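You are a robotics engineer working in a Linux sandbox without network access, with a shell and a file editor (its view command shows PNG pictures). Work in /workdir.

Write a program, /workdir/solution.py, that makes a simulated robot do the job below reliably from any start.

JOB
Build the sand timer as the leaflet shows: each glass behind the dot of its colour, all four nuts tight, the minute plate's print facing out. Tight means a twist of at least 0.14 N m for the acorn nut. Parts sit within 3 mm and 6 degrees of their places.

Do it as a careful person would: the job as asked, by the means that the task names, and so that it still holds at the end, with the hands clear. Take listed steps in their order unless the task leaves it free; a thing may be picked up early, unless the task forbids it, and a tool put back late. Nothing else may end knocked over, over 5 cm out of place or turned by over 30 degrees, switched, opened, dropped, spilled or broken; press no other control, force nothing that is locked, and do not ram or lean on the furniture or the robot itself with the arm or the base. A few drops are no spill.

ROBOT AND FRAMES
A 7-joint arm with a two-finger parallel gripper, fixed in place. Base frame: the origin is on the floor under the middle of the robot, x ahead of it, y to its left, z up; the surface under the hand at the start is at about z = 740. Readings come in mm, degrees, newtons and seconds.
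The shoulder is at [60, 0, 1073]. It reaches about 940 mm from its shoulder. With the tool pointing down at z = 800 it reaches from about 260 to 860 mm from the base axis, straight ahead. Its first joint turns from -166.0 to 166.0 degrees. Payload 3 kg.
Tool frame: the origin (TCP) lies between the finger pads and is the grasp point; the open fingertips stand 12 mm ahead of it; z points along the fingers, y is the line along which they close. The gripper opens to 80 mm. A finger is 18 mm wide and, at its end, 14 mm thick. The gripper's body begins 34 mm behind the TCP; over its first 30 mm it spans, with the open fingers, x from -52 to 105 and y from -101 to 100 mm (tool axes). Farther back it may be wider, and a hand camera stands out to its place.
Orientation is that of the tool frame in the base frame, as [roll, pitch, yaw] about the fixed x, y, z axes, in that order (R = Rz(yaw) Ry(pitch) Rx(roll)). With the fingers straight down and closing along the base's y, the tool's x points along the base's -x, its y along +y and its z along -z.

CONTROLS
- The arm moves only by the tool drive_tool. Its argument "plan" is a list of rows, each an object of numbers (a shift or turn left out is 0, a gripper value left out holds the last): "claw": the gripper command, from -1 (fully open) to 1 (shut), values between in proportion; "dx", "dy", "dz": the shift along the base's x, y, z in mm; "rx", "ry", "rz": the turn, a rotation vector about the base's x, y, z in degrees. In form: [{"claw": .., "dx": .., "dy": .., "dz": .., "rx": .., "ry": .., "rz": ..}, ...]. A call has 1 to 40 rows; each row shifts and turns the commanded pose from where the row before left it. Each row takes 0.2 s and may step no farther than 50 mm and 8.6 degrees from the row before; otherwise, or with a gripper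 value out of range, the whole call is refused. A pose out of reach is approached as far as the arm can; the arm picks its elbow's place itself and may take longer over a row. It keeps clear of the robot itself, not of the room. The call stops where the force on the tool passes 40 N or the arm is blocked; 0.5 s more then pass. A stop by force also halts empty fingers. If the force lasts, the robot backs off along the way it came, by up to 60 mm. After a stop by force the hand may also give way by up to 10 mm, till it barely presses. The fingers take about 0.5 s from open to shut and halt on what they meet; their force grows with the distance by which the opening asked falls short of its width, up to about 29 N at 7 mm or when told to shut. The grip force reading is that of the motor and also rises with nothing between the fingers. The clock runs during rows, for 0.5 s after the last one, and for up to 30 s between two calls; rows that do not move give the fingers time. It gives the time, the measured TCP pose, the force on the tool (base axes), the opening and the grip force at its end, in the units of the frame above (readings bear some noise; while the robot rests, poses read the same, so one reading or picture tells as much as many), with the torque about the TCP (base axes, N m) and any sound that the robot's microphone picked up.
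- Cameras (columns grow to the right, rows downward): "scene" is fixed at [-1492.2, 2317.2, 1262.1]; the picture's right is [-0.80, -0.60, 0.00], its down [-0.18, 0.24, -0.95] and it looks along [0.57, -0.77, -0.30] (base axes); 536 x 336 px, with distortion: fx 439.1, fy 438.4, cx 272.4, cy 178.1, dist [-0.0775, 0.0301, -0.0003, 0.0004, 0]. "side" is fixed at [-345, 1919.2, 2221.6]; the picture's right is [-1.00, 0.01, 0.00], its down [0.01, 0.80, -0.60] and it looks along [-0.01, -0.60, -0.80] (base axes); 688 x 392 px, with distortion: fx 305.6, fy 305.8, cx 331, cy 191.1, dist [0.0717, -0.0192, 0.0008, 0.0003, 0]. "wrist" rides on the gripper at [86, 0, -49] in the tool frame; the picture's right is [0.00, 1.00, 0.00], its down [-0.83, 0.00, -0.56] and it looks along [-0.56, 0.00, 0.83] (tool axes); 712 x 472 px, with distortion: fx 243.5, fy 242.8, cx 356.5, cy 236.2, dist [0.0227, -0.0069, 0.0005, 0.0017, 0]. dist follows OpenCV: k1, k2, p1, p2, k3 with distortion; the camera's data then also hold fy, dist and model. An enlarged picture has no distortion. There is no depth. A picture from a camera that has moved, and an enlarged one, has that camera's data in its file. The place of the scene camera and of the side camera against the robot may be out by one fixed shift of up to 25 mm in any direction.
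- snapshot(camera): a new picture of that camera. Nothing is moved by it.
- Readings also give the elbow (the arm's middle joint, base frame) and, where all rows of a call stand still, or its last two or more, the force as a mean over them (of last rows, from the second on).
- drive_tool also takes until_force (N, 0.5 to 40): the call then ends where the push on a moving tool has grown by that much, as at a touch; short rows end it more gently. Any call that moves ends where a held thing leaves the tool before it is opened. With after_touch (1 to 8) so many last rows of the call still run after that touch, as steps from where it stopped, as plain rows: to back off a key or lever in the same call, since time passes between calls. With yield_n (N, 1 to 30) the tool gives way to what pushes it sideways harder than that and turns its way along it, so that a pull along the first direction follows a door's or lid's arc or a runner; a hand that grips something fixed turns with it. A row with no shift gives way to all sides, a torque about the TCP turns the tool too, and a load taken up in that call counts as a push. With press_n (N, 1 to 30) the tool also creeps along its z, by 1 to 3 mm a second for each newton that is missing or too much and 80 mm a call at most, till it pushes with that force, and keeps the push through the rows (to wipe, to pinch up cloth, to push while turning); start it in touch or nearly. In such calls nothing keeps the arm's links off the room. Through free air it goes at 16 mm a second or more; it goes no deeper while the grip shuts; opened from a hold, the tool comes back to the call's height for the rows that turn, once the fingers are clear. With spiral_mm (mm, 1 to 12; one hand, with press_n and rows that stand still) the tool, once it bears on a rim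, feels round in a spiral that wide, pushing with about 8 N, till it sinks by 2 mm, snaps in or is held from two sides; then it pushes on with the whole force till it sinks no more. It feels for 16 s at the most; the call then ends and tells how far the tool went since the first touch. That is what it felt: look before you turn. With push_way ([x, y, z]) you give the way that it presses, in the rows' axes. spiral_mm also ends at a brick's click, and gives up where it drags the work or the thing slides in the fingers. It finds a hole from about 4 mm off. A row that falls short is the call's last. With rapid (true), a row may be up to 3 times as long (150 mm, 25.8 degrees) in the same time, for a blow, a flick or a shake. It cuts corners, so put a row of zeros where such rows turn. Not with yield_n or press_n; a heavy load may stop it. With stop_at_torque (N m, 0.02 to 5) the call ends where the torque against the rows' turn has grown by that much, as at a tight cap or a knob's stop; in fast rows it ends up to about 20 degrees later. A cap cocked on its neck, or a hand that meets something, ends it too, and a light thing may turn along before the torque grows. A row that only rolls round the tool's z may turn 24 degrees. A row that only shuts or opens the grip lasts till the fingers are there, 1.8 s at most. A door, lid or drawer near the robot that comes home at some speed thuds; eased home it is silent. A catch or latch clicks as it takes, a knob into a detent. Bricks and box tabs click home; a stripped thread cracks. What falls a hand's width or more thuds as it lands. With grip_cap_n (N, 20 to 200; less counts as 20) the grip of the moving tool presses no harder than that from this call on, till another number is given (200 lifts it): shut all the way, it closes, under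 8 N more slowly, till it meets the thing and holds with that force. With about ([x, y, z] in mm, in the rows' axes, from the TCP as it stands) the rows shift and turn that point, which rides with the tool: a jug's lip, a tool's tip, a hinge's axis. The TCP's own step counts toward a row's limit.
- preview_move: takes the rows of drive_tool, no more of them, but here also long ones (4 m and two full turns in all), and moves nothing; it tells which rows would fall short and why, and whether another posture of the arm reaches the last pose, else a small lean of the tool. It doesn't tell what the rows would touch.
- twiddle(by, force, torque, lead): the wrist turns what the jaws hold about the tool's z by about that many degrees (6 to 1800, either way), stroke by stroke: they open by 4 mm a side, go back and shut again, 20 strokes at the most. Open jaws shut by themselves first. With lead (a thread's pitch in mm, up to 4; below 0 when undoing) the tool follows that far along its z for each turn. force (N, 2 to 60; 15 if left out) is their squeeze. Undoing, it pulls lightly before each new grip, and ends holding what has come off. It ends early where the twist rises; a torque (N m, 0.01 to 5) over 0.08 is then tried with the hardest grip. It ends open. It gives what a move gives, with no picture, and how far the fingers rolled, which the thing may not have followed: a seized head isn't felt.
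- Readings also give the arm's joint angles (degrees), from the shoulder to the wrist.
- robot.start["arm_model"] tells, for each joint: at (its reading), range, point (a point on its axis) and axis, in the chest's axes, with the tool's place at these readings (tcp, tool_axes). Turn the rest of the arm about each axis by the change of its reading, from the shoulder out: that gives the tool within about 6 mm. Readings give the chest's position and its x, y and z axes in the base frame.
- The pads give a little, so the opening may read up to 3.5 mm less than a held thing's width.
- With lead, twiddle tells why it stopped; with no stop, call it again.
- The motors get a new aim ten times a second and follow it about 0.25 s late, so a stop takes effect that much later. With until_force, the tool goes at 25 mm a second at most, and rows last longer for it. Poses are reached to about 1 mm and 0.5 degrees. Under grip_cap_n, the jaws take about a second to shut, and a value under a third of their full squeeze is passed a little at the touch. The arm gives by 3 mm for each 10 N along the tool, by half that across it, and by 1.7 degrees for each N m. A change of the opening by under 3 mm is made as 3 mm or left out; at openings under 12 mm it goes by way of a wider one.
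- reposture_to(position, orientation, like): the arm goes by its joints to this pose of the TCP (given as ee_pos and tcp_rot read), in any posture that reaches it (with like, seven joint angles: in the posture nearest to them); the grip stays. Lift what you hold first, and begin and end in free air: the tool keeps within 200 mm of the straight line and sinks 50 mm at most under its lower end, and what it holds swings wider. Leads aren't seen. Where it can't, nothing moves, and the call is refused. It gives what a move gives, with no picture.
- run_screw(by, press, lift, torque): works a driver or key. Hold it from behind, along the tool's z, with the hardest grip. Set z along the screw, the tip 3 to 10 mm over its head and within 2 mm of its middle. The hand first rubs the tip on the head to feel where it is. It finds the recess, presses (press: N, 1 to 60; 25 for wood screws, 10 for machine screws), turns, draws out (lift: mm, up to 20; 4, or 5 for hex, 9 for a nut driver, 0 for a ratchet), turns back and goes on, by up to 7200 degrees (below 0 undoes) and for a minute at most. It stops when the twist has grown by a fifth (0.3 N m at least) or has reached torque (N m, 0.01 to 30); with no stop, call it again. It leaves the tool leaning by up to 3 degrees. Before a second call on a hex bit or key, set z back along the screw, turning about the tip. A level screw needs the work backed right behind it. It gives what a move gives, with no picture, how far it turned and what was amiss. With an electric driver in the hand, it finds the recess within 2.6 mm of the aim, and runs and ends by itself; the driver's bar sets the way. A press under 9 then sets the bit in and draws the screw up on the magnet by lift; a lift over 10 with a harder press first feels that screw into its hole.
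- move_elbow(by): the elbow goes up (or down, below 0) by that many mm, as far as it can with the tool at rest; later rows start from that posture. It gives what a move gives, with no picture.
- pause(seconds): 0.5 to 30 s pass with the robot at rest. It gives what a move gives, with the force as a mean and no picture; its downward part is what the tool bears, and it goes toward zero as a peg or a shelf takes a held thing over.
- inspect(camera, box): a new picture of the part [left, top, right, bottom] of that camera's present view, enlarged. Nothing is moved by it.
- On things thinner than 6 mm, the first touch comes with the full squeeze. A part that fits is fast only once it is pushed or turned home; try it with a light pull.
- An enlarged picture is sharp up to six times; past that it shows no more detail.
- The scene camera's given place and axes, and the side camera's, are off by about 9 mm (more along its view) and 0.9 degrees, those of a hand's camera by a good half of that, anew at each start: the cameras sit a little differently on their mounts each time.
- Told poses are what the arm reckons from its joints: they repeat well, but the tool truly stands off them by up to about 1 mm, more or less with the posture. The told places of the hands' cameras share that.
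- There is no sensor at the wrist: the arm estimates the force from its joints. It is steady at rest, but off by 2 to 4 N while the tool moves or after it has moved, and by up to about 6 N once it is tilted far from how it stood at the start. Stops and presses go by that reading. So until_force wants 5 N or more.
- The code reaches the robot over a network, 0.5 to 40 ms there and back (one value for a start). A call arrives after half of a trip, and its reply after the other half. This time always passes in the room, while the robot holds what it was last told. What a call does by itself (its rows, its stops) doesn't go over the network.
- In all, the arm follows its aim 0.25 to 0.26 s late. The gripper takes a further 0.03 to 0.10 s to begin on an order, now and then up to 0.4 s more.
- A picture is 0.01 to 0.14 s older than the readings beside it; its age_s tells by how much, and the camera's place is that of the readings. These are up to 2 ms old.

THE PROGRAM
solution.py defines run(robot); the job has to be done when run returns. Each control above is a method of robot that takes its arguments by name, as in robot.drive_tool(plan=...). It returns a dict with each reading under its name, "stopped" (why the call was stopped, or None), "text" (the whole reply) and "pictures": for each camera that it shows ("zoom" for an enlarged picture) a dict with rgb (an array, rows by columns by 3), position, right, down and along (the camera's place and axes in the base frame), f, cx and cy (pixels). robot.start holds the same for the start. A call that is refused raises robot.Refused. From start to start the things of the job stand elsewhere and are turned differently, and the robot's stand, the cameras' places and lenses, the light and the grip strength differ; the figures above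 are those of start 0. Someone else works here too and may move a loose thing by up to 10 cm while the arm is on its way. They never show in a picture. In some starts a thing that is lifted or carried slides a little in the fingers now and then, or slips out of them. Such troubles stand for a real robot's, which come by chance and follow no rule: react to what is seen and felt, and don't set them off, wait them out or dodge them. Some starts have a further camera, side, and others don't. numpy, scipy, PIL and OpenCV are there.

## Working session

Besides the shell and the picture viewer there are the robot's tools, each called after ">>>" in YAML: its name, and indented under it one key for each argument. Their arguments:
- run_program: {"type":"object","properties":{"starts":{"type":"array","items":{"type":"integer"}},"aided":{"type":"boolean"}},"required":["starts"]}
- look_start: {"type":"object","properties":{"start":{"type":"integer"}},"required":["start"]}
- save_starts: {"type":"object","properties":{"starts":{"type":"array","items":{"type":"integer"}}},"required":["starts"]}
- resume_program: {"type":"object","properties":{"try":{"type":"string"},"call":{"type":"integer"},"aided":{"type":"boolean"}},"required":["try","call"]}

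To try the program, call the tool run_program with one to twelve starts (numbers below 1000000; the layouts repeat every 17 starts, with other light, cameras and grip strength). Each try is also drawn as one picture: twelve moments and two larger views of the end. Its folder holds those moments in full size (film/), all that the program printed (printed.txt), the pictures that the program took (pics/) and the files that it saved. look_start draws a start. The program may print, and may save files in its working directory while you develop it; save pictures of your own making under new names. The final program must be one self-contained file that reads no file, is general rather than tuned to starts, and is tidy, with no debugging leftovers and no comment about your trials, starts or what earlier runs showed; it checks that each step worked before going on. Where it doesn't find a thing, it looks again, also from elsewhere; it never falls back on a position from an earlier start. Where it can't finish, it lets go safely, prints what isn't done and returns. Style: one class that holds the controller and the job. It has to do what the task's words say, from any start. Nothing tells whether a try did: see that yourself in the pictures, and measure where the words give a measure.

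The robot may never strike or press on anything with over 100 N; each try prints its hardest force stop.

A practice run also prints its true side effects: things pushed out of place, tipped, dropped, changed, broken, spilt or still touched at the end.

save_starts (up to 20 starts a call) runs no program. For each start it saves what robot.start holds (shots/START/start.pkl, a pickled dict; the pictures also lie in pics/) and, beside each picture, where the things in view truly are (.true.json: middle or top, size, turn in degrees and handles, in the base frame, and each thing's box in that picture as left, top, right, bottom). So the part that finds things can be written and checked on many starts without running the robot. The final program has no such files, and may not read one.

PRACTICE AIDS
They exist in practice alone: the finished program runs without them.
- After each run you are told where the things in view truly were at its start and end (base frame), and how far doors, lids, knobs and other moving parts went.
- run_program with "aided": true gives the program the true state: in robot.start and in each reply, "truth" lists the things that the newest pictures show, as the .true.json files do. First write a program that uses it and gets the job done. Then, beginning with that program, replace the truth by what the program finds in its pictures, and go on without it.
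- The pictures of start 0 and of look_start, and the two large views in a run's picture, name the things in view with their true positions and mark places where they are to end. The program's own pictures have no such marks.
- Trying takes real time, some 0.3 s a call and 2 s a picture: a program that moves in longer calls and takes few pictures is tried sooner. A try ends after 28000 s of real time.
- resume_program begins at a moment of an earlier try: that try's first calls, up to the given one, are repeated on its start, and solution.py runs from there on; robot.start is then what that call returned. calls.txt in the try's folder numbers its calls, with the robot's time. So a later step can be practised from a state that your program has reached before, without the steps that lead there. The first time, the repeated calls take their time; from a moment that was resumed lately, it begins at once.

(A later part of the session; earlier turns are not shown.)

```bash
cd /workdir; sed -n 1,330p src/i_job.py
```

```text
# ---------------------------------------------------------------- the job

TABLE = 740.0
NUT_TORQUE, NUT_PITCH, NUT_START = 0.2, 1.0, 5.3
# The leaflet's steps: the kind of part, its colour, its foot's place on the base, and how far it slides in.
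STEPS = ([("seat", "wood", (x, 0, 14), 8) for x in POCKETS]
         + [("glass", None, (x, 0, 19.5), 14.5) for x in POCKETS]
         + [("cap", "steel", (x, 0, 102.5), 12) for x in POCKETS]
         + [("spindle", "wood", (x, y, DECK), ROD_TIP - DECK) for x, y in RODS]
         + [("top", "walnut", (0, 0, TOP_SEAT), ROD_TIP - TOP_SEAT)]
         + [("nut", "yellow", (x, y, TOP_SEAT + 11.7), 1.5) for x, y in RODS]
         + [("plate", "ivory", (0, SLOT_Y, DECK - SLOT_DEPTH), SLOT_DEPTH + 1)])
TRIAL_OFFSETS = (0, 0), (0, 0), (1.3, 0), (-1.3, 0), (0, 1.3), (0, -1.3)
TILES = [(x, y, x + 360, y + 240) for x in (0, 352) for y in (0, 232)]


def camera_pose(picture):
    pose = shift(*picture["position"])
    pose[:3, :3] = Rotation.from_matrix(np.c_[picture["right"], picture["down"], picture["along"]]).as_matrix()
    return pose


def rows_between(start, goal, step):
    change = difference(start, goal)
    count = int(np.ceil(max(np.linalg.norm(change[:3]) / step, np.linalg.norm(change[3:]) / 8, 1e-6)))
    return [dict(zip(("dx", "dy", "dz", "rx", "ry", "rz"), (change / count).tolist()))] * count


class TimerBuilder:
    """Controls the arm and its camera, keeps track of the table, and works through the leaflet.

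    A step that goes wrong raises RuntimeError; the hand then backs out and the job goes on from what is known.
    """

    def __init__(self, robot):
        self.robot, self.arm = robot, read_arm(robot.start)
        self.read(robot.start)
        self.aim, self.exit_height = self.tool, None
        picture = robot.start["pictures"]["wrist"]
        self.focal, self.centre = picture["f"], np.array([picture["cx"], picture["cy"]])
        self.size, self.tint = np.array(picture["rgb"].shape[1::-1]), table_tint(picture["rgb"])
        self.mount, self.correction = inverse(self.tool) @ camera_pose(picture), np.eye(4)
        self.table, self.bearing = TABLE, None
        self.base = self.leaflet = self.held = self.walls = self.area = self.fixtures = None
        self.surveyed, self.loose, self.pegs = False, [], []
        self.steps = [SimpleNamespace(kind=kind, colour=colour, pose=shift(*place), entry=entry,
                                      placed=False, tight=False, done=False) for kind, colour, place, entry in STEPS]

    # -------- moving

    def read(self, reading):
        self.reading, self.gap = reading, reading["finger_gap"]
        self.tool = shift(*reading["ee_pos"])
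        self.tool[:3, :3] = Rotation.from_euler("xyz", reading["tcp_rot"], degrees=True).as_matrix()

    def command(self, control, goal, **arguments):
        """Runs a control that is to end at a goal, and tells whether it got there."""
        self.read(control(**arguments))
        self.aim = self.tool if self.reading["stopped"] or goal is None else goal
        if self.held and self.gap < 1:
            kind, self.held, self.surveyed = self.held.kind, None, False
            raise RuntimeError(f"the {kind} has slipped out of the fingers")
        return not self.reading["stopped"]

    def drive(self, rows, goal, **options):
        for first in range(0, len(rows), 40):
            if not self.command(self.robot.drive_tool, goal, plan=rows[first:first + 40], **options):
                return False
        return True

    def move(self, *goals, step=45, gap=None):
        """Goes through free air to each goal in turn, in straight lines."""
        rows = [] if gap is None else [{"claw": 1 - gap / 40}]
        for start, goal in zip((self.aim,) + goals, goals):
            rows += rows_between(start, goal, step) + [{"dx": 0}]
        if not self.drive(rows, goals[-1]):
            raise RuntimeError(f"a move was stopped: {self.reading['stopped']}")

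    def feel(self, goal, step=1.5, force=6):
        """Goes toward a goal till the tool touches something, and tells whether it did."""
        return not self.drive(rows_between(self.aim, goal, step), goal, until_force=force)

    def grip(self, gap):
        self.drive([{"claw": 1 - gap / 40}], self.aim)

    def fly(self, goal, splits=2):
        """Swings the arm from one high pose to another."""
        joints = postures(self.arm, [goal])[0][0]
        turns = Rotation.from_matrix(goal[:3, :3]).as_euler("xyz", degrees=True)
        try:
            if not self.command(self.robot.reposture_to, goal, position=goal[:3, 3].tolist(),
                                orientation=turns.tolist(), like=joints.tolist()):
                raise RuntimeError(f"a swing was stopped: {self.reading['stopped']}")
        except self.robot.Refused:
            if not splits:
                raise
            halfway = forward(self.arm, (joints[None] + self.reading["joint angles"]) / 2)[0][0]
            self.fly(gate_of(self.arm, self.table, halfway), splits - 1)
            self.fly(goal, splits - 1)

    def enter(self, way, gap=None):
        """Goes by a way's gate to the pose straight over its end."""
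        self.leave()
        self.fly(way.gate)
        self.exit_height = way.lifted[2, 3]
        self.move(way.lifted, gap=gap)

    def leave(self):
        """Backs straight up out of the work, and on to its gate."""
        if self.exit_height is not None:
            lifted = shift(z=max(0, self.exit_height - self.aim[2, 3])) @ self.aim
            self.move(lifted, gate_of(self.arm, self.table, lifted))
            self.exit_height = None

    # -------- looking

    def view(self, boxes):
        pictures = [self.robot.inspect(camera="wrist", box=[int(v) for v in box])["pictures"]["zoom"] for box in boxes]
        rgb, focal, centre = stitch(pictures)
        view = SimpleNamespace(rgb=np.nan_to_num(rgb).round().astype(np.uint8), hidden=np.isnan(rgb[..., 0]), focal=focal,
                               centre=centre, pose=camera_pose(pictures[0]) @ self.correction, table=self.tint)
        hide_hand(view, self.tool, self.gap, 6 if self.base is None else 1)
        return view

    def look(self, points, margin):
        """An enlarged view of some points and what lies within a margin of them."""
        camera = SimpleNamespace(pose=self.tool @ self.mount @ self.correction, focal=self.focal, centre=self.centre)
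        pixels = np.clip(project(camera, points[:, None] + margin * np.r_[np.eye(3), -np.eye(3)])[0].reshape(-1, 2), 0, self.size)
        half = np.clip((np.ptp(pixels, axis=0) / self.size).max(), 1 / 6, 1) * self.size / 2
        middle = np.clip((pixels.min(0) + pixels.max(0)) / 2, half, self.size - half)
        return self.view([(*middle - half, *middle + half)])

    def hide_held(self, view):
        if self.held:
            hide(view, [apply(self.tool @ self.held.hold, solid) for solid in SOLIDS[self.held.kind]])
        return view

    def tour(self, stations, look):
        """What look gives at each of some high tool poses that is in reach."""
        self.leave()
        views = []
        for station, reached in zip(stations, postures(self.arm, stations)[1]):
            if reached:
                self.fly(station)
                self.move(station)
                views.append(look())
        return views

    def panorama(self, near, far):
        """Views of the table from stations at some angles to its middle, near the robot and far from it."""
        stations = ([turn(z=self.bearing + a) @ shift(420, 0, self.table + 310) @ pointing(180) for a in near]
                    + [turn(z=self.bearing + a) @ shift(660, 0, self.table + 260) @ pointing(0, 30) for a in far])
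        return self.tour(stations, lambda: self.view(TILES))

    def face_table(self):
        """Finds the heading in which the table lies."""
        views = [self.view([(0, 0, *self.size)])]
        for _ in range(2):
            places = cell_points(np.argwhere(seen_through(views, self.table))[:, ::-1])
            places = places[np.linalg.norm(places, axis=1) < 560]
            self.bearing = heading(unit(places).mean(0) if len(places) else self.tool[:2, 3])
            views += self.panorama([0], [])

    def calibrate_on_base(self, views):
        """Finds the base, and by it how the camera truly sits on the hand; the views are set right to suit."""
        base, colours = find_base(views, self.table)
        if base is None:
            raise RuntimeError("the base was not found")
        stations = [shift(*base[:2, 3], self.table + z) @ pointing(heading(base[:3, 3]) + yaw, tilt) @ shift(x=back)
                    for yaw, tilt, z, back in ((0, 25, 260, 0), (75, 10, 200, 20), (180, 0, 250, 70), (250, 15, 210, 10))]
        close = self.tour(stations, lambda: self.look(apply(base, BASE_CLOUD[BASE_CLOUD[:, 2] == DECK]), 8))
        correction, base, misfit = calibrate(close + crop(views, base[:3, 3] + [0, 0, 50], 135, 6), base)
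        if misfit > 2:
            raise RuntimeError("the views of the base do not agree")
        self.correction, self.base, self.table = correction, base, base[2, 3]
        for view in views:
            view.pose = view.pose @ correction
        for step, colour in zip([step for step in self.steps if step.kind == "glass"], colours):
            step.colour = colour

    def survey(self):
        """Looks over the whole table for the parts still wanted, and again from elsewhere if some are missing."""
        self.grip(0)
        if self.bearing is None:
            self.face_table()
        play = np.random.uniform(-6, 6) if self.area is not None else 0
        views = self.panorama(np.array([-30, 0, 30]) + play, np.array([27, 0, -24]) + play)
        if self.base is None:
            self.calibrate_on_base(views)
        else:
            self.find_base_again(views)
        if not self.take_stock(views):
            self.take_stock(views + self.panorama([-15, 15], [40, 13, -12]))
        self.surveyed = True

    def take_stock(self, views):
        """Maps the table from some views, and tells whether all parts were found."""
        bare = seen_through(views, self.table + 3)
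        outline = find_table(bare)
        self.walls, self.area = find_walls(outline), morph(cells_within(outline), cv2.MORPH_ERODE, 15)
        leaflet = find_leaflet(views, self.table, self.area & ~bare)
        self.leaflet = self.leaflet if leaflet is None else leaflet
        if self.leaflet is not None:
            self.area &= ~cells_within(apply(self.leaflet, corners((-215, 215), (-3, 300), (0,))))
        area = self.area & ~cells_within(apply(self.base, BASE_CLOUD))
        wanted = [(step.kind, step.colour) for step in self.steps if not step.placed]
        self.loose = find_parts(views, self.table, area, wanted)
        self.pegs += [apply(part.pose, PEG_CLOUD) for part in self.loose
                      if part.kind == "spindle" and is_upright(part) and part.pose[2, 3] > self.table + 4]
        self.fixtures = find_fixtures(area & ~bare, self.loose, self.table)
        return len(self.loose) == len(wanted) and self.leaflet is not None

    def fit_base(self, views, guess, reach):
        """The base's pose within reach of a guess, and its match."""
        edges, guess = timer_edges([step for step in self.steps if step.placed]), shift(z=self.table - guess[2, 3]) @ guess
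        guesses = [search(views, edges, guess @ turn(z=a), grid_shifts(reach, 1.5), 1.5) for a in (0, -2, 2, -4, 4)]
        pose = max(guesses, key=lambda entry: entry[1])[0]
        pose = refine(views, edges, pose, np.eye(6)[[0, 1, 2, 5]], (2, 1.5, 1, 0.6, 0.4, 0.4))
        return pose, match(views, edges, pose, 0.5)

    def find_base_again(self, views):
        for guess in (self.base, None):
            guess = find_base(views, self.table)[0] if guess is None else guess
            if guess is not None:
                pose, score = self.fit_base(crop(views, guess[:3, 3], 135), guess, 12)
                if score > 0.55:
                    self.base = pose
                    return
        raise RuntimeError("the base was not found again")

    def sight_base(self, reach):
        """Sets the base's pose right from where the hand is."""
        shapes = [BASE_CLOUD[BASE_CLOUD[:, 2] == DECK]] + [apply(step.pose, CLOUDS["top"]) for step in self.steps
                                                           if step.placed and step.kind == "top"]
        view = self.hide_held(self.look(apply(self.base, np.vstack(shapes)), reach))
        pose, score = self.fit_base([view], self.base, reach)
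        if score < 0.5:
            self.surveyed = False
            raise RuntimeError("the base is not where it was")
        self.base = pose

    def sight_rod(self, step):
        """Sets the base's place right by the end of the rod that a nut is to go on."""
        rod = self.base @ shift(*step.pose[:2, 3])
        views = [self.hide_held(self.look(apply(rod, [[0, 0, ROD_TIP]]), 12))]
        pose = refine(views, tip_edges, search(views, tip_edges, rod, grid_shifts(1.2, 0.2), 0.2)[0], LEVEL[:2], (0.3, 0.2))
        if match(views, tip_edges, pose, 0.2) > 0.6:
            self.base = pose @ inverse(rod) @ self.base

    def sight(self, part, reach):
        """Sets a loose part's pose right from where the hand is, and tells whether it is turned as was thought."""
        found = relocate(self.look(apply(part.pose, CLOUDS[part.kind]), reach + 8), part, reach, self.table)
        if found.score < 0.5:
            self.surveyed = False
            raise RuntimeError(f"the {part.kind} is not where it was")
        turned = np.linalg.norm(difference(part.pose, found.pose)[3:])
        part.pose = found.pose
        return turned < 15

    def sight_held(self):
        """Sets right how the held part sits in the fingers."""
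        part = self.held
        view = self.look(apply(self.tool @ part.hold, CLOUDS[part.kind]), 10)
        part.hold = inverse(self.tool) @ locate_held(view, part.kind, self.tool, part.hold)

    def sight_fitted(self, step):
        """How far a part is seen to sit from its place on the base, from where the hand is; None if it isn't there."""
        place = self.base @ step.pose
        shifts = grid_shifts(4, 1, np.eye(3)) + [0, 0, 3] if step.kind == "nut" else np.zeros((1, 3))
        return locate_fitted(self.look(apply(place, CLOUDS[step.kind]), 10), step.kind, place, shifts)

    def sight_plate(self):
        """Looks at the timer's front: which end of the plate stands out of the slot (0 for neither), and how far."""
        scene = self.scene()
        stations = ([self.base @ shift(0, SLOT_Y - ahead, 175) @ pointing(yaw) for yaw in range(-150, -29, 30)] for ahead in (60, 25, -10))
        way = next(filter(None, (route(self.arm, scene, poses, 80, FINGER[0]) for poses in stations)), None)
        if not way:
            raise RuntimeError("the timer's front can't be looked at")
        self.enter(way, 80)
        self.sight_base(12)
        return locate_in_slot(self.look(apply(self.base, corners((-125, 125), (SLOT_Y,), (DECK, 60))), 5), self.base)

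    # -------- planning

    def scene(self, without=(), timer=True):
        """What the hand has to keep clear of; a plan made with the hand empty keeps some room to spare."""
        clouds = [self.fixtures, *self.pegs] + [apply(part.pose, CLOUDS[part.kind]) for part in self.loose
                                                if all(part is not other for other in without)]
        if self.leaflet is not None:
            clouds.append(apply(self.leaflet, LEAFLET_CLOUD))
        if timer:
            clouds.append(apply(self.base, BASE_CLOUD))
            clouds += [apply(self.base @ step.pose, CLOUDS[step.kind]) for step in self.steps if step.placed]
        points = np.vstack(clouds)
        return SimpleNamespace(points=points, tree=KDTree(points), walls=self.walls, table=self.table, area=self.area,
                               spare=0.0 if self.held else 1.5)

    def due(self):
        """The steps that the leaflet allows next."""
        left = [step for step in self.steps if not step.done]
        return [step for step in left if step.kind == left[0].kind]

    def steps_for(self, part):
        return [step for step in self.due() if (step.kind, step.colour) == (part.kind, part.colour)]

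    def goals(self, part, hold):
        """The poses on the base to which a part may be brought next, given how it is held."""
        steps = self.steps_for(part)
        if part.kind == "plate":
            end = np.sign(inverse(hold)[0, 3])
            poses = [plate_in_slot(end, out) for out in (36, 44, 50) if steps and self.push_way(end, out)]
            return [self.base @ pose @ turn(x=2) @ turn(y=-0.7 * end) for pose in poses]
        if hold[2, 2] > -0.85:
            return []
        if part.kind == "nut":
            squared = np.abs(apply(hold, [[0, 0, 0], [0, 0, 28]]) - [[0, 0, 14], [0, 0, -14]]).max() < 2
            return [self.base @ shift(z=NUT_START) @ step.pose @ turn(z=a) for step in steps for a in YAWS if squared]
        return [self.base @ step.pose @ turn(z=a) for step in steps for a in ((0, 180) if part.kind == "top" else YAWS)]

    def push_way(self, end, out):
        """The way to where a finger can push the plate home from so far out."""
        scene = self.scene()
        homes, starts = (self.base @ push_poses(end, end * x) for x in (SLOT_END - 3, SLOT_END + out + 8))
        merits = comfort(self.arm, scene, homes, 80)
        return route(self.arm, scene, starts[merits > merits.max() - 4], 80, FINGER[0])

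    def plan_fitting(self, part, without=()):
        return transfer(self.arm, self.scene([part, *without]), part, lambda hold: self.goals(part, hold))
```

```bash
cd /workdir; sed -n 330,660p src/i_job.py
```

```text
        return transfer(self.arm, self.scene([part, *without]), part, lambda hold: self.goals(part, hold))

    def plan_moving(self, part, without=()):
        """A way to take a part so that it can be left upright on a free spot, or at least nearer to upright."""
        scene = self.scene([part, *without])
        for poses in rests(self.arm, scene, part.kind):
            plan = transfer(self.arm, scene, part, lambda hold: poses)
            if plan or is_upright(part):
                return plan
        return None

    def wanted(self):
        return sorted(filter(self.steps_for, self.loose), key=lambda part: np.linalg.norm(part.pose[:2, 3]))

    def plan_next(self, without=()):
        """A way to take a part that is due: for its place on the base, or else for a spot from where it can go there."""
        plans = [self.plan_fitting(part, without) for part in self.wanted() if is_upright(part)]
        if any(plans):
            return max(filter(None, plans), key=lambda plan: plan.merit)
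        for part in self.wanted():
            spots = free_spots(self.arm, self.scene([part, *without]), 45) if part.kind != "plate" else []
            if spots and self.plan_fitting(SimpleNamespace(**{**vars(part), "pose": shift(*spots[0])}), [part, *without]):
                plan = self.plan_moving(part, without)
                if plan:
                    return plan
        return None

    def plan_clearing(self):
        """A way to take a loose part that blocks the next step."""
        places = [self.base[:3, 3]] + [part.pose[:3, 3] for part in self.wanted()]
        others = [part for part in self.loose if part.kind != "plate" and not self.steps_for(part)]
        others.sort(key=lambda part: np.linalg.norm(places - part.pose[:3, 3], axis=1).min())
        if others and self.plan_next(others):
            needed = list(others)
            for part in reversed(others):
                fewer = [other for other in needed if other is not part]
                needed = fewer if self.plan_next(fewer) else needed
            return next(filter(None, map(self.plan_moving, needed)), None)
        return None

    def plan_shifting(self):
        """The least shift of the timer over the table that makes good room for the next step."""
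        start, scene, best = self.base, self.scene(timer=False), (-np.inf, None)
        body = [corners((-105, 105), (-70, 46), (0, 160))]
        least = min(10, room(scene, start[None], body)[0] - 1)
        for distance in (30, 48, 70, 100, 140):
            if best[0] > -16 - 0.1 * distance:
                break
            for a in range(0, 360, 30):
                goal = shift(*apply(turn(z=a), [distance, 0, 0])) @ start
                if room(scene, np.array(between(start, goal, 12)), body).min() > least:
                    self.base = goal
                    plan = self.carrying_way(start) and self.plan_next()
                    self.base = start
                    if plan and plan.merit - 0.1 * distance > best[0]:
                        best = plan.merit - 0.1 * distance, goal
        return best[1]

    def carrying_way(self, other):
        """The way to a grip on the top's waist that the arm can keep while the timer shifts to another pose."""
        grips = np.array([pose for group in grasps(SimpleNamespace(kind="top", pose=shift(z=TOP_SEAT)))[:3] for pose in group])
        grips = grips[postures(self.arm, other @ grips)[1]]
        return route(self.arm, self.scene(), self.base @ grips, opening("top"), FINGER[0])

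    # -------- handling

    def take(self, way):
        """Picks a loose part up, looking at it twice on the way down."""
        part = way.part
        grasp = inverse(part.pose) @ way.pose
        if part.kind == "top":
            # Once held, the top hides the base.
            self.visit_top(self.carrying_way(self.base))
        self.enter(way, opening(part.kind))
        if not self.sight(part, 12):
            return
        self.move(shift(z=22) @ part.pose @ grasp)
        if not self.sight(part, 4):
            return
        self.move(shift(z=14) @ part.pose @ grasp, step=10)
        if self.feel(part.pose @ grasp, 3, 7) and self.tool[2, 3] > (part.pose @ grasp)[2, 3] + 2.5:
            self.surveyed = False
            raise RuntimeError(f"the hand met something over the {part.kind}")
        self.grip(0)
        if not 0.5 * WIDTHS[part.kind] < self.gap < WIDTHS[part.kind] + 1.5:
            self.grip(opening(part.kind))
            self.surveyed = False
            raise RuntimeError(f"the fingers missed the {part.kind}")
        way.pose = self.aim
        part.hold, part.way, self.held = hold_of(part, self.tool), way, part
        self.loose = [other for other in self.loose if other is not part]
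        self.move(shift(z=45 if part.kind == "spindle" else 20) @ self.aim, step=12)
        self.leave()

    def release(self):
        part, self.held = self.held, None
        self.grip(WIDTHS[part.kind] + 10)
        self.move(shift(z=30) @ self.aim, step=15)

    def set_down(self):
        """Leaves the held part on a free spot, upright if the hold allows, or else where it was taken from."""
        part, scene = self.held, self.scene()
        self.sight_held()
        ways = (route_to(self.arm, scene, part.kind, part.hold, poses) for poses in rests(self.arm, scene, part.kind))
        way = next(filter(None, ways), part.way)
        self.enter(way)
        self.move(shift(z=25) @ way.pose)
        if not self.feel(shift(z=5) @ way.pose, 4):
            self.feel(shift(z=-4) @ way.pose)
        if self.tool[2, 3] > way.pose[2, 3] + 5 and way is not part.way:
            self.fixtures = np.vstack([self.fixtures, apply(self.tool @ part.hold, CLOUDS[part.kind])])
            raise RuntimeError(f"the {part.kind} met something over its spot")
        part.pose = come_to_rest(part.kind, self.tool @ part.hold)
        self.release()
        self.loose.append(part)
        self.surveyed &= way is not part.way

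    def install(self, way):
        """Brings the held part into its place, and lets go only once it has gone in."""
        part = self.held
        goal = inverse(self.base) @ way.pose @ part.hold
        step = min(self.steps_for(part), key=lambda step: np.linalg.norm(step.pose[:3, 3] - goal[:3, 3]))
        self.enter(way)
        if part.kind != "top":
            self.sight_base(12)
        self.sight_held()
        for x, y in TRIAL_OFFSETS:
            self.move(shift(z=step.entry + 10) @ self.placing(goal))
            if part.kind == "nut":
                self.sight_rod(step)
            elif part.kind != "top":
                self.sight_base(3)
            self.sight_held()
            target = self.placing(goal @ shift(x, y))
            if self.lower(step, target):
                break
            self.move(shift(z=target[2, 3] + step.entry + 10 - self.aim[2, 3]) @ self.aim, step=10)
        else:
            self.surveyed = False
            raise RuntimeError(f"the {part.kind} does not go in")
        step.placed, step.way = True, way
        if part.kind == "nut":
            self.held = None
            self.screw(step)
        else:
            self.release()
        if part.kind != "plate":
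            self.confirm(step)

    def placing(self, goal):
        """The tool's pose that puts the held part at a pose on the base, provided that the hand has room there."""
        target = self.base @ goal @ inverse(self.held.hold)
        if not np.isfinite(comfort(self.arm, self.scene(), [target], self.gap)[0]) or not self.goals(self.held, self.held.hold):
            raise RuntimeError(f"the {self.held.kind} can no longer go in this way")
        return target

    def lower(self, step, target):
        """Lowers the held part by touch, and tells whether it has come to rest as deep as it should."""
        self.move(shift(z=step.entry + 4) @ target, step=4)
        target = shift(*self.aim[:2, 3] - self.tool[:2, 3]) @ target
        self.move(shift(z=step.entry + 3) @ target)
        if step.kind == "plate":
            # The leading corner is drawn across the slot as it sinks, so that it catches there.
            sweep = (2, 2), (2, -1), (-2, -3), (0, -4)
            self.move(*(shift(*side * self.base[:2, 1], step.entry + z) @ target for side, z in sweep), step=0.7)
        if step.kind == "spindle" and not self.feel(shift(z=step.entry - 8) @ target):
            self.feel(shift(z=8) @ target, 5, 8)
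        height = np.inf
        while target[2, 3] + 2.5 < self.tool[2, 3] < height - 1.5:
            height = self.tool[2, 3]
            self.feel(shift(z=-5) @ target)
        # A spindle that binds far down its rod slides the rest of the way once it is let go.
        low, high = {"plate": (-1.6, 2.5), "spindle": (-2.5, 60)}.get(step.kind, (-2.5, 2.5))
        return low < self.tool[2, 3] - target[2, 3] < high

    def screw(self, step):
        """Turns the nut between the fingers down till the twist has twice risen to what is asked."""
        stops = 0
        for by in (360, 1800, 1080, 720, 720):
            self.command(self.robot.twiddle, None, by=by, force=15, torque=NUT_TORQUE, lead=NUT_PITCH)
            reason = self.reading["stopped"] or ""
            stops = stops + 1 if "torque asked" in reason or "too hard" in reason else 0
            offset = self.sight_fitted(step) if self.gap > WIDTHS["nut"] else None
            if stops == 2 or offset is None:
                break
            self.base = shift(*offset[:2]) @ self.base
            self.move(self.nut_grip(step, offset[2]), step=3)
        step.tight = stops == 2
        self.grip(opening("nut"))
        self.move(shift(z=35) @ self.aim, step=15)

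    def nut_grip(self, step, rise):
        """The tool's pose, turned as it is, round a nut that stands so high over its place."""
        return shift(*apply(self.base @ step.pose, [0, 0, max(rise, 0)])) @ pinch(TIPS["nut"], heading(self.aim[:3, 0]), 0)

    def confirm(self, step):
        """Counts a step as done if its part is seen in place and tight, and as yet to begin if the part is not there."""
        self.sight_base(12)
        offset = self.sight_fitted(step)
        step.placed = offset is not None and np.linalg.norm(offset[:2 if step.kind == "nut" else 3]) < 3
        if not step.placed:
            self.surveyed = False
            raise RuntimeError(f"the {step.kind} is not seen in its place")
        step.rise = offset[2]
        step.done = step.kind != "nut" or step.tight and step.rise < 1.5

    def finish(self, step):
        """Goes back to a part that is on the base, to check it and bring it fully home."""
        if step.kind == "plate":
            self.push_plate(step)
            return
        self.enter(step.way, opening(step.kind))
        self.confirm(step)
        if not step.done:
            grip = self.nut_grip(step, step.rise)
            self.move(shift(z=20) @ grip)
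            self.feel(grip, 3, 7)
            self.screw(step)
            self.confirm(step)

    def push_plate(self, step):
        """Looks at the plate, and unless it is home, slides it along the slot with a finger till it drops in."""
        score, end, out = self.sight_plate()
        if score < 0.5:
            step.placed = self.surveyed = False
            raise RuntimeError("the plate is not seen in its slot")
        step.done = end == 0
        if step.done:
            return
        way = self.push_way(end, out)
        if not way:
            raise RuntimeError("there is no room to push the plate home")
        self.enter(way, 80)
        self.move(shift(z=30) @ way.pose)
        if self.feel(way.pose, 3, 7):
            raise RuntimeError("the hand met something beside the plate")
        self.feel(shift(*-end * (out + 11) * self.base[:2, 0]) @ way.pose, 2, 6)
        self.move(way.pose, step=10)

    def visit_top(self, way):
        """Brings the open hand over the top's place on the timer, and sights the base from there."""
        if not way:
            raise RuntimeError("there is no room over the timer")
        self.enter(way, opening("top"))
        self.sight_base(12)

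    def shift_timer(self, goal):
        """Takes the timer by its top's waist and moves it, barely lifted, to another pose on the table."""
        way = self.carrying_way(goal)
        grasp = inverse(self.base) @ way.pose
        self.visit_top(way)
        self.move(shift(z=16) @ self.base @ grasp)
        self.feel(self.base @ grasp, 3, 7)
        self.grip(0)
        try:
            if abs(self.gap - WIDTHS["top"]) > 3:
                raise RuntimeError("the fingers missed the timer's top")
            self.move(shift(z=5) @ self.aim, shift(z=5) @ goal @ grasp, goal @ grasp, step=6)
        finally:
            self.base = shift(*(self.tool @ inverse(grasp))[:2, 3] - self.base[:2, 3]) @ self.base
            self.grip(opening("top"))
        self.move(shift(z=45) @ self.aim)
        self.sight_base(12)

    # -------- the job

    def advance(self):
        """Does the one thing that brings the job on from its present state."""
        self.leave()
        unfinished = [step for step in self.steps if step.placed and not step.done]
        if self.held:
            goals = self.goals(self.held, self.held.hold) if self.surveyed else []
            way = route_to(self.arm, self.scene(), self.held.kind, self.held.hold, goals)
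            if way:
                self.install(way)
            else:
                self.set_down()
        elif not self.surveyed:
            self.survey()
        elif unfinished:
            self.finish(unfinished[0])
        elif not self.wanted():
            self.surveyed = False
            raise RuntimeError(f"no {self.due()[0].kind} was found")
        else:
            plan = self.plan_next() or self.plan_clearing()
            goal = self.plan_shifting() if not plan and self.due()[0].kind in ("nut", "plate") else None
            if plan:
                self.take(plan)
            elif goal is not None:
                self.shift_timer(goal)
            else:
                self.surveyed = False
                raise RuntimeError(f"there is no way to fit a {self.due()[0].kind}")

    def withdraw(self):
        """Sets down whatever is still held, and takes the hand clear."""
        self.leave()
        if self.held:
            self.set_down()
            self.leave()

    def attempt(self, action):
        """Does something, and tells whether it went without trouble."""
        try:
            action()
        except (RuntimeError, self.robot.Refused) as trouble:
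            print(f"Trouble: {trouble}")
            return False
        return True

    def run(self):
        moves = troubles = 0
        while self.due() and moves < 24 and troubles < 7:
            done = sum(step.done for step in self.steps)
            troubles += not self.attempt(self.advance)
            moves += 1
            if sum(step.done for step in self.steps) > done:
                moves = troubles = 0
        for _ in range(3):
            if self.attempt(self.withdraw):
                break
        left = [step.kind for step in self.steps if not step.done]
        print(f"Not done: {', '.join(left)}." if left else "The sand timer is built.")


def run(robot):
    TimerBuilder(robot).run()
```

```bash
cd /workdir; cat exp14.py; cat ed.py; cat summ.py; cat ck.py; cat t25.py; ls runs | tail -20
```

```text
def experiment(b):
    for s in b.steps[:-1]: s.done = True
    real = b.scene
    def scene(without=(), timer=True):
        for s in b.steps[:-1]: s.placed = True
        try: return real(without, timer)
        finally:
            for s in b.steps[:-1]: s.placed = False
    b.scene = scene
    b.plan_shifting = lambda: None
    b.run()
F='/workdir/src/f_scene.py'; H='/workdir/src/h_plan.py'; I='/workdir/src/i_job.py'; C='/workdir/src/c_shapes.py'; D='/workdir/src/d_vision.py'; G='/workdir/src/g_arm.py'; W='/workdir/devwrap.py'
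def sub(f,a,b):
    s=open(f).read(); assert s.count(a)==1,(f,a,s.count(a)); open(f,'w').write(s.replace(a,b))
def between(f,a,b,new):
    s=open(f).read(); i=s.index(a); j=s.index(b,i+1) if b else len(s); open(f,'w').write(s[:i]+new+s[j:])
import sys,re
for f in sys.argv[1:]:
    print('==',f); line=''
    for l in open(f+'/log.txt'):
        n=l[:4].strip(); b=l[12:].strip()
        if b.startswith(('TAKE','SHIFT','TROUBLE','STOCK','FINISH','PUSH')):
            if line: print(line)
            line=n+' '
        if b.startswith('TAKE'):
            w=b.split(); line+=w[1]+('_' if 'LYING' in b else '')+' t'+re.search(r'tilt \[(.*?)\]',b).group(1).replace('. ',' ').replace('  ',' ')+' m'+w[-1]
        elif b.startswith('sight'): line+=' s'+b.split()[3][1:]
        elif b.startswith('base'): line+=' b'+b.split()[2][1:]
        elif b.startswith('rod'): line+=' r'+b.split()[1][1:]+re.search(r'd (\[.*?\])',b).group(1).replace(' ',',')
        elif b.startswith('held'):
            d=re.search(r'd \[(.*?)\]',b).group(1).split(); line+=' h'+b.split()[5][1:]+'(%s)'%','.join('%.1f'%float(d[i]) for i in (0,1,2,4))
        elif b.startswith('grip 0'): line+=' g'+b.split()[3]
        elif b.startswith('feel True'): line+=' F'+re.search(r'by \[(.*?)\]',b).group(1).split()[2]
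        elif b.startswith('INSTALL'): line+=' |IN'
        elif b.startswith('SET DOWN'): line+=' |DOWN'
        elif b.startswith('twiddle'): line+=' T'+re.search(r'pos \[(.*?)\]',b).group(1).split()[2]+('!' if 'torque asked' in b else '#' if 'too hard' in b else '')
        elif b.startswith('REFUSED'): line+=' REF'
        elif b.startswith(('SHIFT','TROUBLE','FINISH','PUSH')): line+=b[:100]
        elif b.startswith('STOCK'): line+=b[:110]
        elif b.startswith('check'): line+=' '+b[:60]
        elif 'sound' in b: line+=' SOUND'+b[b.find('sound'):][:50]
        elif b.startswith(('drive_tool','reposture')) and 'changed by as much' not in b: line+=' STOP:'+b[-70:]
    print(line)
from dev import *
import sys,time
g=load_src(); globals().update(g)
np.set_printoptions(legacy='1.25',suppress=True,precision=1,linewidth=200)
def load(f):
    b=g['TimerBuilder'].__new__(g['TimerBuilder']); vars(b).update(pickle.load(open(f,'rb'))); b.robot=SimpleNamespace(Refused=KeyError); return b
from ck import *
import re
def held_plate_edges(eye):
    rows=[line_edge([-65,y,32],[65,y,32],2) for y in (-1.5,1.5)]+[line_edge([x,-1.2,32],[x,1.2,32],0.08) for x in (-65,65)]
    return np.vstack(rows)
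def fit(view,tool,hold):
    edges=held_plate_edges; across,closing,along=tool[:3,:3].T
    swings=[tool@shift(z=PAD)@turn(0,a)@shift(z=-PAD)@hold for a in range(-12,13,1)]
    guesses=[search([view],edges,p,grid_shifts(1,.25,np.array([closing]))+0,.3) for p in swings]
    guesses+=[search([view],edges,shift(z=-d)@tool@hold,grid_shifts(1,.25,np.array([closing]))+0,.3) for d in (2,4,6,8)]
    guesses.sort(key=lambda e:-e[1])
    out=[]
    for p,_ in guesses[:4]:
        pad=apply(tool,[0,0,PAD]); r=p[:3,3]-pad
        fr=[[*across*.3,0,0,0],[*along*3,0,0,0],[*closing,0,0,0],[*np.cross(np.radians(3*closing),r),*(3*closing)],[0,0,0,*(.3*p[:3,2])]]
        q=refine([view],edges,p,fr,(.8,.5,.3,.3,.3)); out.append((match([view],edges,q,.15),q))
    return max(out,key=lambda e:e[0])
for run in sorted(glob.glob('runs/019*'))+['runs/018_start102']:
    for l in open(run+'/log.txt'):
        b=l[12:].strip()
        if b.startswith('held plate'):
            d=pickle.load(open(run+'/v%04d.pkl'%int(l[:4]),'rb')); p=d['held']; v=d['view']
            sc,q=fit(v,d['tool'],p.hold); e=np.array(re.search(r'TRUE-est \[(.*?)\]',b).group(1).split(),float)
            dm=apply(q,[0,0,16])-apply(d['tool']@p.hold,[0,0,16])
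            print(run[-3:],l[:4],'%.2f'%sc,'old',e,'new',e-dm,'pitch %.1f'%np.degrees(np.arcsin(abs(q[2,0]))),'true',b.split()[-1],v.focal/243)
015_start0
015_start17
015_start34
015_start51
016_start0
016_start1
016_start3
016_start8
017_start18
017_start20
017_start28
017_start85
018_start102
018_start103
018_start105
018_start110
019_start120
019_start122
019_start127
019_start128
```

```bash
cd /workdir; for d in runs/019_*; do echo == $d; grep -v '^ *[0-9]* *[0-9.]*  *\(seat\|glass\|cap\|spindle\|nut\|top\) ' $d/log.txt | cut -c1-200 | tail -32; done
```

```text
== runs/019_start120
 135  173.4   grip 0 -> 0.0 20.3
 171  195.2   base score 0.98 d [ 0.  -0.  -0.7  0. ] TRUE-est [-0.5  0.7 -0.1] yaw -99.0 tilt 0
 171  195.2 STOCK True base [658.4  35.5 739.6] -98.6 corr [ 2.7 -3.4 -2.4 -0.1 -0.   0. ] leaflet True
 171  195.2       plate ivory [768.3  71.3 760.9] 0.91 
 171  195.2 -- cpu 18.8
 171  195.2 TAKE plate ivory [768.3  71.3 760.9] upright tilt [34.8  5. ] merit -19
 174  219.2   sight plate match 0.97 d [ 0.  -0.   0.   0.   0.  -0.1] TRUE-est [-2.3  0.8  0.1] yaw -86.0 tilt 8
 176  220.5   sight plate match 0.88 d [-0.3 -0.1  0.   0.   0.   0.1] TRUE-est [-2.   0.9  0.1] yaw -86.0 tilt 8
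 178  223.1   feel False short by [ 0.   0.  -0.4] [ 0.1 -0.1 -0.1] F [-0.9, -0.1, 0.9]
 179  224.0   grip 0 -> 2.2 28.7
 181  227.4 -- cpu 1.4
 181  227.4 INSTALL plate at [-50.8 -57.   20.5] tilt [28.6 -2. ] merit -12
 184  229.7   base score 0.97 d [ 0.4 -0.5  0.5 -0.1] TRUE-est [-0.9  1.2 -0.6] yaw -99.0 tilt 0
 185  229.7   held plate match 0.78 -> 1.00 d [ 0.8 -0.5  0.4  0.  -0.  -0.1] free 1.00 [ 0.2 -0.  -0.1] TRUE-est [ 0.1  1.7 -0. ] yaw -98.0 tilt 6
 187  231.8   base score 0.96 d [-0.3  0.1  0.  -0. ] TRUE-est [-0.6  1.1 -0.6] yaw -99.0 tilt 0
 188  231.8   held plate match 0.94 -> 0.94 d [-0.   0.2 -0.   0.  -0.  -0. ] free 0.93 [-0.  0.  0.] TRUE-est [ 0.8  2.3 -4. ] yaw -98.0 tilt 11
 189  233.3   pre-err [-0.1  0.7  0.3 -0.1 -0.   0.3] F [-1.0, -0.8, 0.0]
 191  239.5   pre-err [ 0.2 -0.3 -1.7  0.3 -0.   0.1] F [-0.8, 0.0, 2.6]
 192  241.6    drive_tool pos [617.1, 152.1, 802.5] F [-0.9, -0.1, 1.9] gap 2.2 stopped in row 7: the force on the tool changed by as much as was aske []
 192  241.6   feel True short by [-0.2 -0.7 -4.6] [ 0.3 -0.   0.1] F [-0.9, -0.1, 1.9]
 193  242.3   grip 13 -> 13.3 0.0
 194  243.4 -- cpu 1.2
 195  245.3 PUSH
 198  248.4   base score 0.95 d [ 0.   0.5 -0.5  0.1] TRUE-est [-0.7  0.7 -0.1] yaw -99.0 tilt 0
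 199  248.4   check plate 0.99 (-1, 51) TRUE-est [ 7.8 49.9  7.4] yaw -99.0 tilt 6
 199  248.4 TROUBLE there is no room to push the plate home
 199  248.4 -- cpu 0.5
 200  250.4 PUSH
 203  252.4   base score 0.95 d [-0.3 -0.1  0.  -0. ] TRUE-est [-0.4  0.7 -0.1] yaw -99.0 tilt 0
 204  252.4   check plate 0.98 (-1, 51) TRUE-est [ 8.1 50.   7.4] yaw -99.0 tilt 6
 204  252.4 TROUBLE there is no room to push the plate home
 204  252.4 -- cpu 0.5
== runs/019_start122
  62   45.4 TAKE plate ivory [758.9  83.1 760.9] upright tilt [35.  0.] merit -11
  65   78.1   sight plate match 1.00 d [ 0.5 -0.2  0.   0.   0.  -0.1] TRUE-est [-0.4 -0.8  0.1] yaw -102.0 tilt 0
  67   79.8   sight plate match 0.99 d [-0.4  0.3  0.   0.   0.   0. ] TRUE-est [ 0.1 -1.2  0.1] yaw -102.0 tilt 0
  69   82.4   feel False short by [-0.4  0.5  0.1] [-0.2 -0.1  0.1] F [2.5, 0.8, 0.5]
  70   83.3   grip 0 -> 2.1 32.8
  72   86.9 -- cpu 5.3
  72   86.9 INSTALL plate at [ 50.8 -57.   20.5] tilt [28.6  2. ] merit -12
  75   90.4   base score 0.98 d [-0.   0.2  0.   0. ] TRUE-est [ 0.8 -1.2 -0.4] yaw -15.0 tilt 0
  76   90.4   held plate match 0.98 -> 1.00 d [-0.3  0.4 -0.2  0.1  0.  -0.1] free 1.00 [-0.   0.  -0.1] TRUE-est [ 0.8 -1.  -0.3] yaw -15.0 tilt 7
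  78   92.4   base score 0.97 d [ 0.  -0.3  0.4  0. ] TRUE-est [ 0.7 -0.9 -0.8] yaw -15.0 tilt 0
  79   92.4   held plate match 0.99 -> 1.00 d [-0.1 -0.4 -0.1  0.   0.  -0. ] free 1.00 [-0.  -0.  -0.1] TRUE-est [ 0.7 -0.7 -0.2] yaw -15.0 tilt 7
  80   94.0   pre-err [ 0.1  0.5  0.5 -0.   0.  -0.2] F [3.3, 1.4, 1.5]
  82  100.2   pre-err [-0.   0.9 -0.9 -0.   0.  -0.2] F [4.7, 2.5, -2.1]
  83  102.2    drive_tool pos [610.1, -36.9, 801.6] F [2.7, 2.2, -0.8] gap 2.1 stopped in row 7: the force on the tool changed by as much as was aske []
  83  102.2   feel True short by [-0.2  0.4 -3.9] [-0.1 -0.4 -0.2] F [2.7, 2.2, -0.8]
  84  103.2   grip 13 -> 13.0 0.1
  85  104.2 -- cpu 1.2
  86  106.2 PUSH
  89  110.4   base score 0.93 d [-0.1  0.1 -0.1 -0. ] TRUE-est [ 0.8 -1.  -0.7] yaw -15.0 tilt 0
  90  110.4   check plate 0.96 (1, 48) TRUE-est [ 47.6 -13.5   5.8] yaw -15.0 tilt 6
  90  110.4 TROUBLE there is no room to push the plate home
  90  110.4 -- cpu 0.6
  91  112.5 PUSH
  94  114.5   base score 0.94 d [-0.   0.1 -0.   0. ] TRUE-est [ 0.8 -1.  -0.7] yaw -15.0 tilt 0
  95  114.5   check plate 0.97 (1, 48) TRUE-est [ 47.6 -13.6   5.8] yaw -15.0 tilt 6
  95  114.5 TROUBLE there is no room to push the plate home
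  95  114.5 -- cpu 0.6
  96  116.6 PUSH
  99  118.7   base score 0.94 d [-0.  0.  0. -0.] TRUE-est [ 0.9 -1.1 -0.7] yaw -15.0 tilt 0
 100  118.7   check plate 0.98 (1, 48) TRUE-est [ 47.6 -13.6   5.8] yaw -15.0 tilt 6
 100  118.7 TROUBLE there is no room to push the plate home
 100  118.7 -- cpu 0.6
== runs/019_start127
  62   46.7 TAKE plate ivory [747.3 -60.4 761.1] upright tilt [25.  0.] merit -15
  65   73.7   sight plate match 0.99 d [0.3 0.  0.  0.  0.  0.1] TRUE-est [-0.6  0.4 -0.1] yaw -86.0 tilt 0
  67   75.3   sight plate match 0.98 d [-0.3  0.4  0.   0.   0.   0. ] TRUE-est [-0.3  0.  -0.1] yaw -86.0 tilt 0
  69   77.9   feel False short by [-0.8  0.2 -0.1] [ 0.1 -0.1  0.1] F [2.2, -1.0, 0.4]
  70   78.8   grip 0 -> 2.1 34.0
  72   82.4 -- cpu 3.0
  72   82.4 INSTALL plate at [ 50.8 -57.   20.5] tilt [18.4  2. ] merit -10
  75   84.6   base score 0.96 d [-0.  -0.1 -0.1  0. ] TRUE-est [-1.1  0.2 -0.5] yaw -81.0 tilt 0
  76   84.6   held plate match 0.23 -> 0.96 d [ 0.   0.8  0.  -0.  -0.   0.1] free 0.96 [ 0.1  0.  -0.1] TRUE-est [-0.7 -0.   0. ] yaw -81.0 tilt 6
  78   86.6   base score 0.96 d [-0.2  0.2  0.  -0. ] TRUE-est [-0.9  0.1 -0.5] yaw -81.0 tilt 0
  79   86.6   held plate match 0.89 -> 1.00 d [ 0.  -0.3 -0.   0.   0.  -0. ] free 1.00 [ 0.1 -0.  -0.1] TRUE-est [-0.9  0.3  0.4] yaw -81.0 tilt 6
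  80   88.2   pre-err [ 0.3  0.4  0.1 -0.1 -0.   0. ] F [-0.6, -0.8, 0.9]
  82   94.5   pre-err [ 0.5  0.5 -0.5 -0.1 -0.   0. ] F [1.1, -0.8, 0.2]
  83   96.7    drive_tool pos [577.7, -111.3, 800.7] F [0.9, -1.3, -0.4] gap 2.1 stopped in row 7: the force on the tool changed by as much as was aske []
  83   96.7   feel True short by [-0.2  0.4 -3.7] [-0.5  0.  -0. ] F [0.9, -1.3, -0.4]
  84   97.4   grip 13 -> 13.2 0.1
  85   98.5 -- cpu 1.2
  86  100.4 PUSH
  89  105.0   base score 0.91 d [-0.3  0.4 -0.2 -0.1] TRUE-est [-0.6 -0.4 -0.3] yaw -81.0 tilt 0
  90  105.0   check plate 0.98 (1, 48) TRUE-est [  7.8 -48.1   6.2] yaw -81.0 tilt 6
  90  105.0 TROUBLE there is no room to push the plate home
  90  105.0 -- cpu 0.6
  91  107.1 PUSH
  94  109.2   base score 0.91 d [-0.1 -0.3  0.1  0. ] TRUE-est [-0.5 -0.1 -0.4] yaw -81.0 tilt 0
  95  109.2   check plate 0.99 (1, 48) TRUE-est [  7.9 -47.8   6.1] yaw -81.0 tilt 6
  95  109.2 TROUBLE there is no room to push the plate home
  95  109.2 -- cpu 0.6
  96  111.3 PUSH
  99  113.3   base score 0.91 d [ 0.1 -0.2  0.3  0. ] TRUE-est [-0.6  0.1 -0.6] yaw -81.0 tilt 0
 100  113.3   check plate 0.99 (1, 48) TRUE-est [  7.9 -47.7   5.9] yaw -81.0 tilt 6
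 100  113.3 TROUBLE there is no room to push the plate home
 100  113.3 -- cpu 0.6
== runs/019_start128
  81  104.1 TAKE plate ivory [763.7 -68.9 760.9] upright tilt [35.  0.] merit -13
  84  112.7   sight plate match 0.99 d [-0.5  0.1  0.   0.   0.  -0.1] TRUE-est [ 0.8 -0.2  0.1] yaw -97.0 tilt 0
  86  114.4   sight plate match 0.99 d [ 0.3 -0.1  0.   0.   0.  -0. ] TRUE-est [ 0.5 -0.1  0.1] yaw -97.0 tilt 0
  88  117.1   feel False short by [-0.4  0.4 -0.1] [-0.2  0.1 -0.1] F [1.0, 1.0, -0.3]
  89  118.0   grip 0 -> 2.2 23.3
  91  121.7 -- cpu 3.5
  91  121.7 INSTALL plate at [ 50.8 -57.   20.5] tilt [28.7  2. ] merit -12
  94  124.0   base score 0.98 d [-0.6  0.9 -0.1  0. ] TRUE-est [ 1.  -0.9 -0.3] yaw -95.0 tilt 0
  95  124.0   held plate match 0.54 -> 1.00 d [ 0.2 -0.7  0.1 -0.  -0.   0. ] free 1.00 [ 0.  -0.  -0.1] TRUE-est [ 0.2 -1.2  0.2] yaw -95.0 tilt 7
  97  126.2   base score 0.95 d [ 0.3 -0.6  0.2 -0. ] TRUE-est [ 0.7 -0.3 -0.5] yaw -95.0 tilt 0
  98  126.2   held plate match 1.00 -> 1.00 d [-0.1  0.  -0.  -0.  -0.   0. ] free 1.00 [-0.  -0.  -0.1] TRUE-est [ 0.1 -0.8 -0.2] yaw -95.0 tilt 7
  99  128.0   pre-err [-0.3  0.7 -0.3 -0.2  0.1  0.1] F [-2.3, -1.1, -2.5]
 101  134.2   pre-err [ 1.  -0.1 -1.1 -0.2  0.1  0.1] F [-1.3, -0.6, -2.1]
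 102  136.4    drive_tool pos [600.8, -120.7, 801.5] F [-0.9, -0.9, -2.3] gap 2.2 stopped in row 7: the force on the tool changed by as much as was aske []
 102  136.4   feel True short by [ 0.1  0.8 -4.1] [-0.5  0.2  0.1] F [-0.9, -0.9, -2.3]
 103  137.1   grip 13 -> 13.3 0.0
 104  138.2 -- cpu 1.5
 105  140.2 PUSH
 108  145.4   base score 0.94 d [-0.3 -0.7 -0.6 -0.1] TRUE-est [0.9 0.4 0.1] yaw -95.0 tilt 0
 109  145.4   check plate 0.98 (1, 51) TRUE-est [ -3.2 -48.3   6.6] yaw -95.0 tilt 6
 109  145.4 TROUBLE there is no room to push the plate home
 109  145.4 -- cpu 0.6
 110  147.5 PUSH
 113  149.6   base score 0.95 d [ 0.  0. -0.  0.] TRUE-est [0.9 0.4 0.1] yaw -95.0 tilt 0
 114  149.6   check plate 0.98 (1, 51) TRUE-est [ -3.2 -48.4   6.6] yaw -95.0 tilt 6
 114  149.6 TROUBLE there is no room to push the plate home
 114  149.6 -- cpu 0.6
 115  151.7 PUSH
 118  153.8   base score 0.94 d [-0. -0.  0.  0.] TRUE-est [0.9 0.4 0.1] yaw -95.0 tilt 0
 119  153.8   check plate 0.98 (1, 51) TRUE-est [ -3.2 -48.3   6.6] yaw -95.0 tilt 6
 119  153.8 TROUBLE there is no room to push the plate home
 119  153.8 -- cpu 0.6
```

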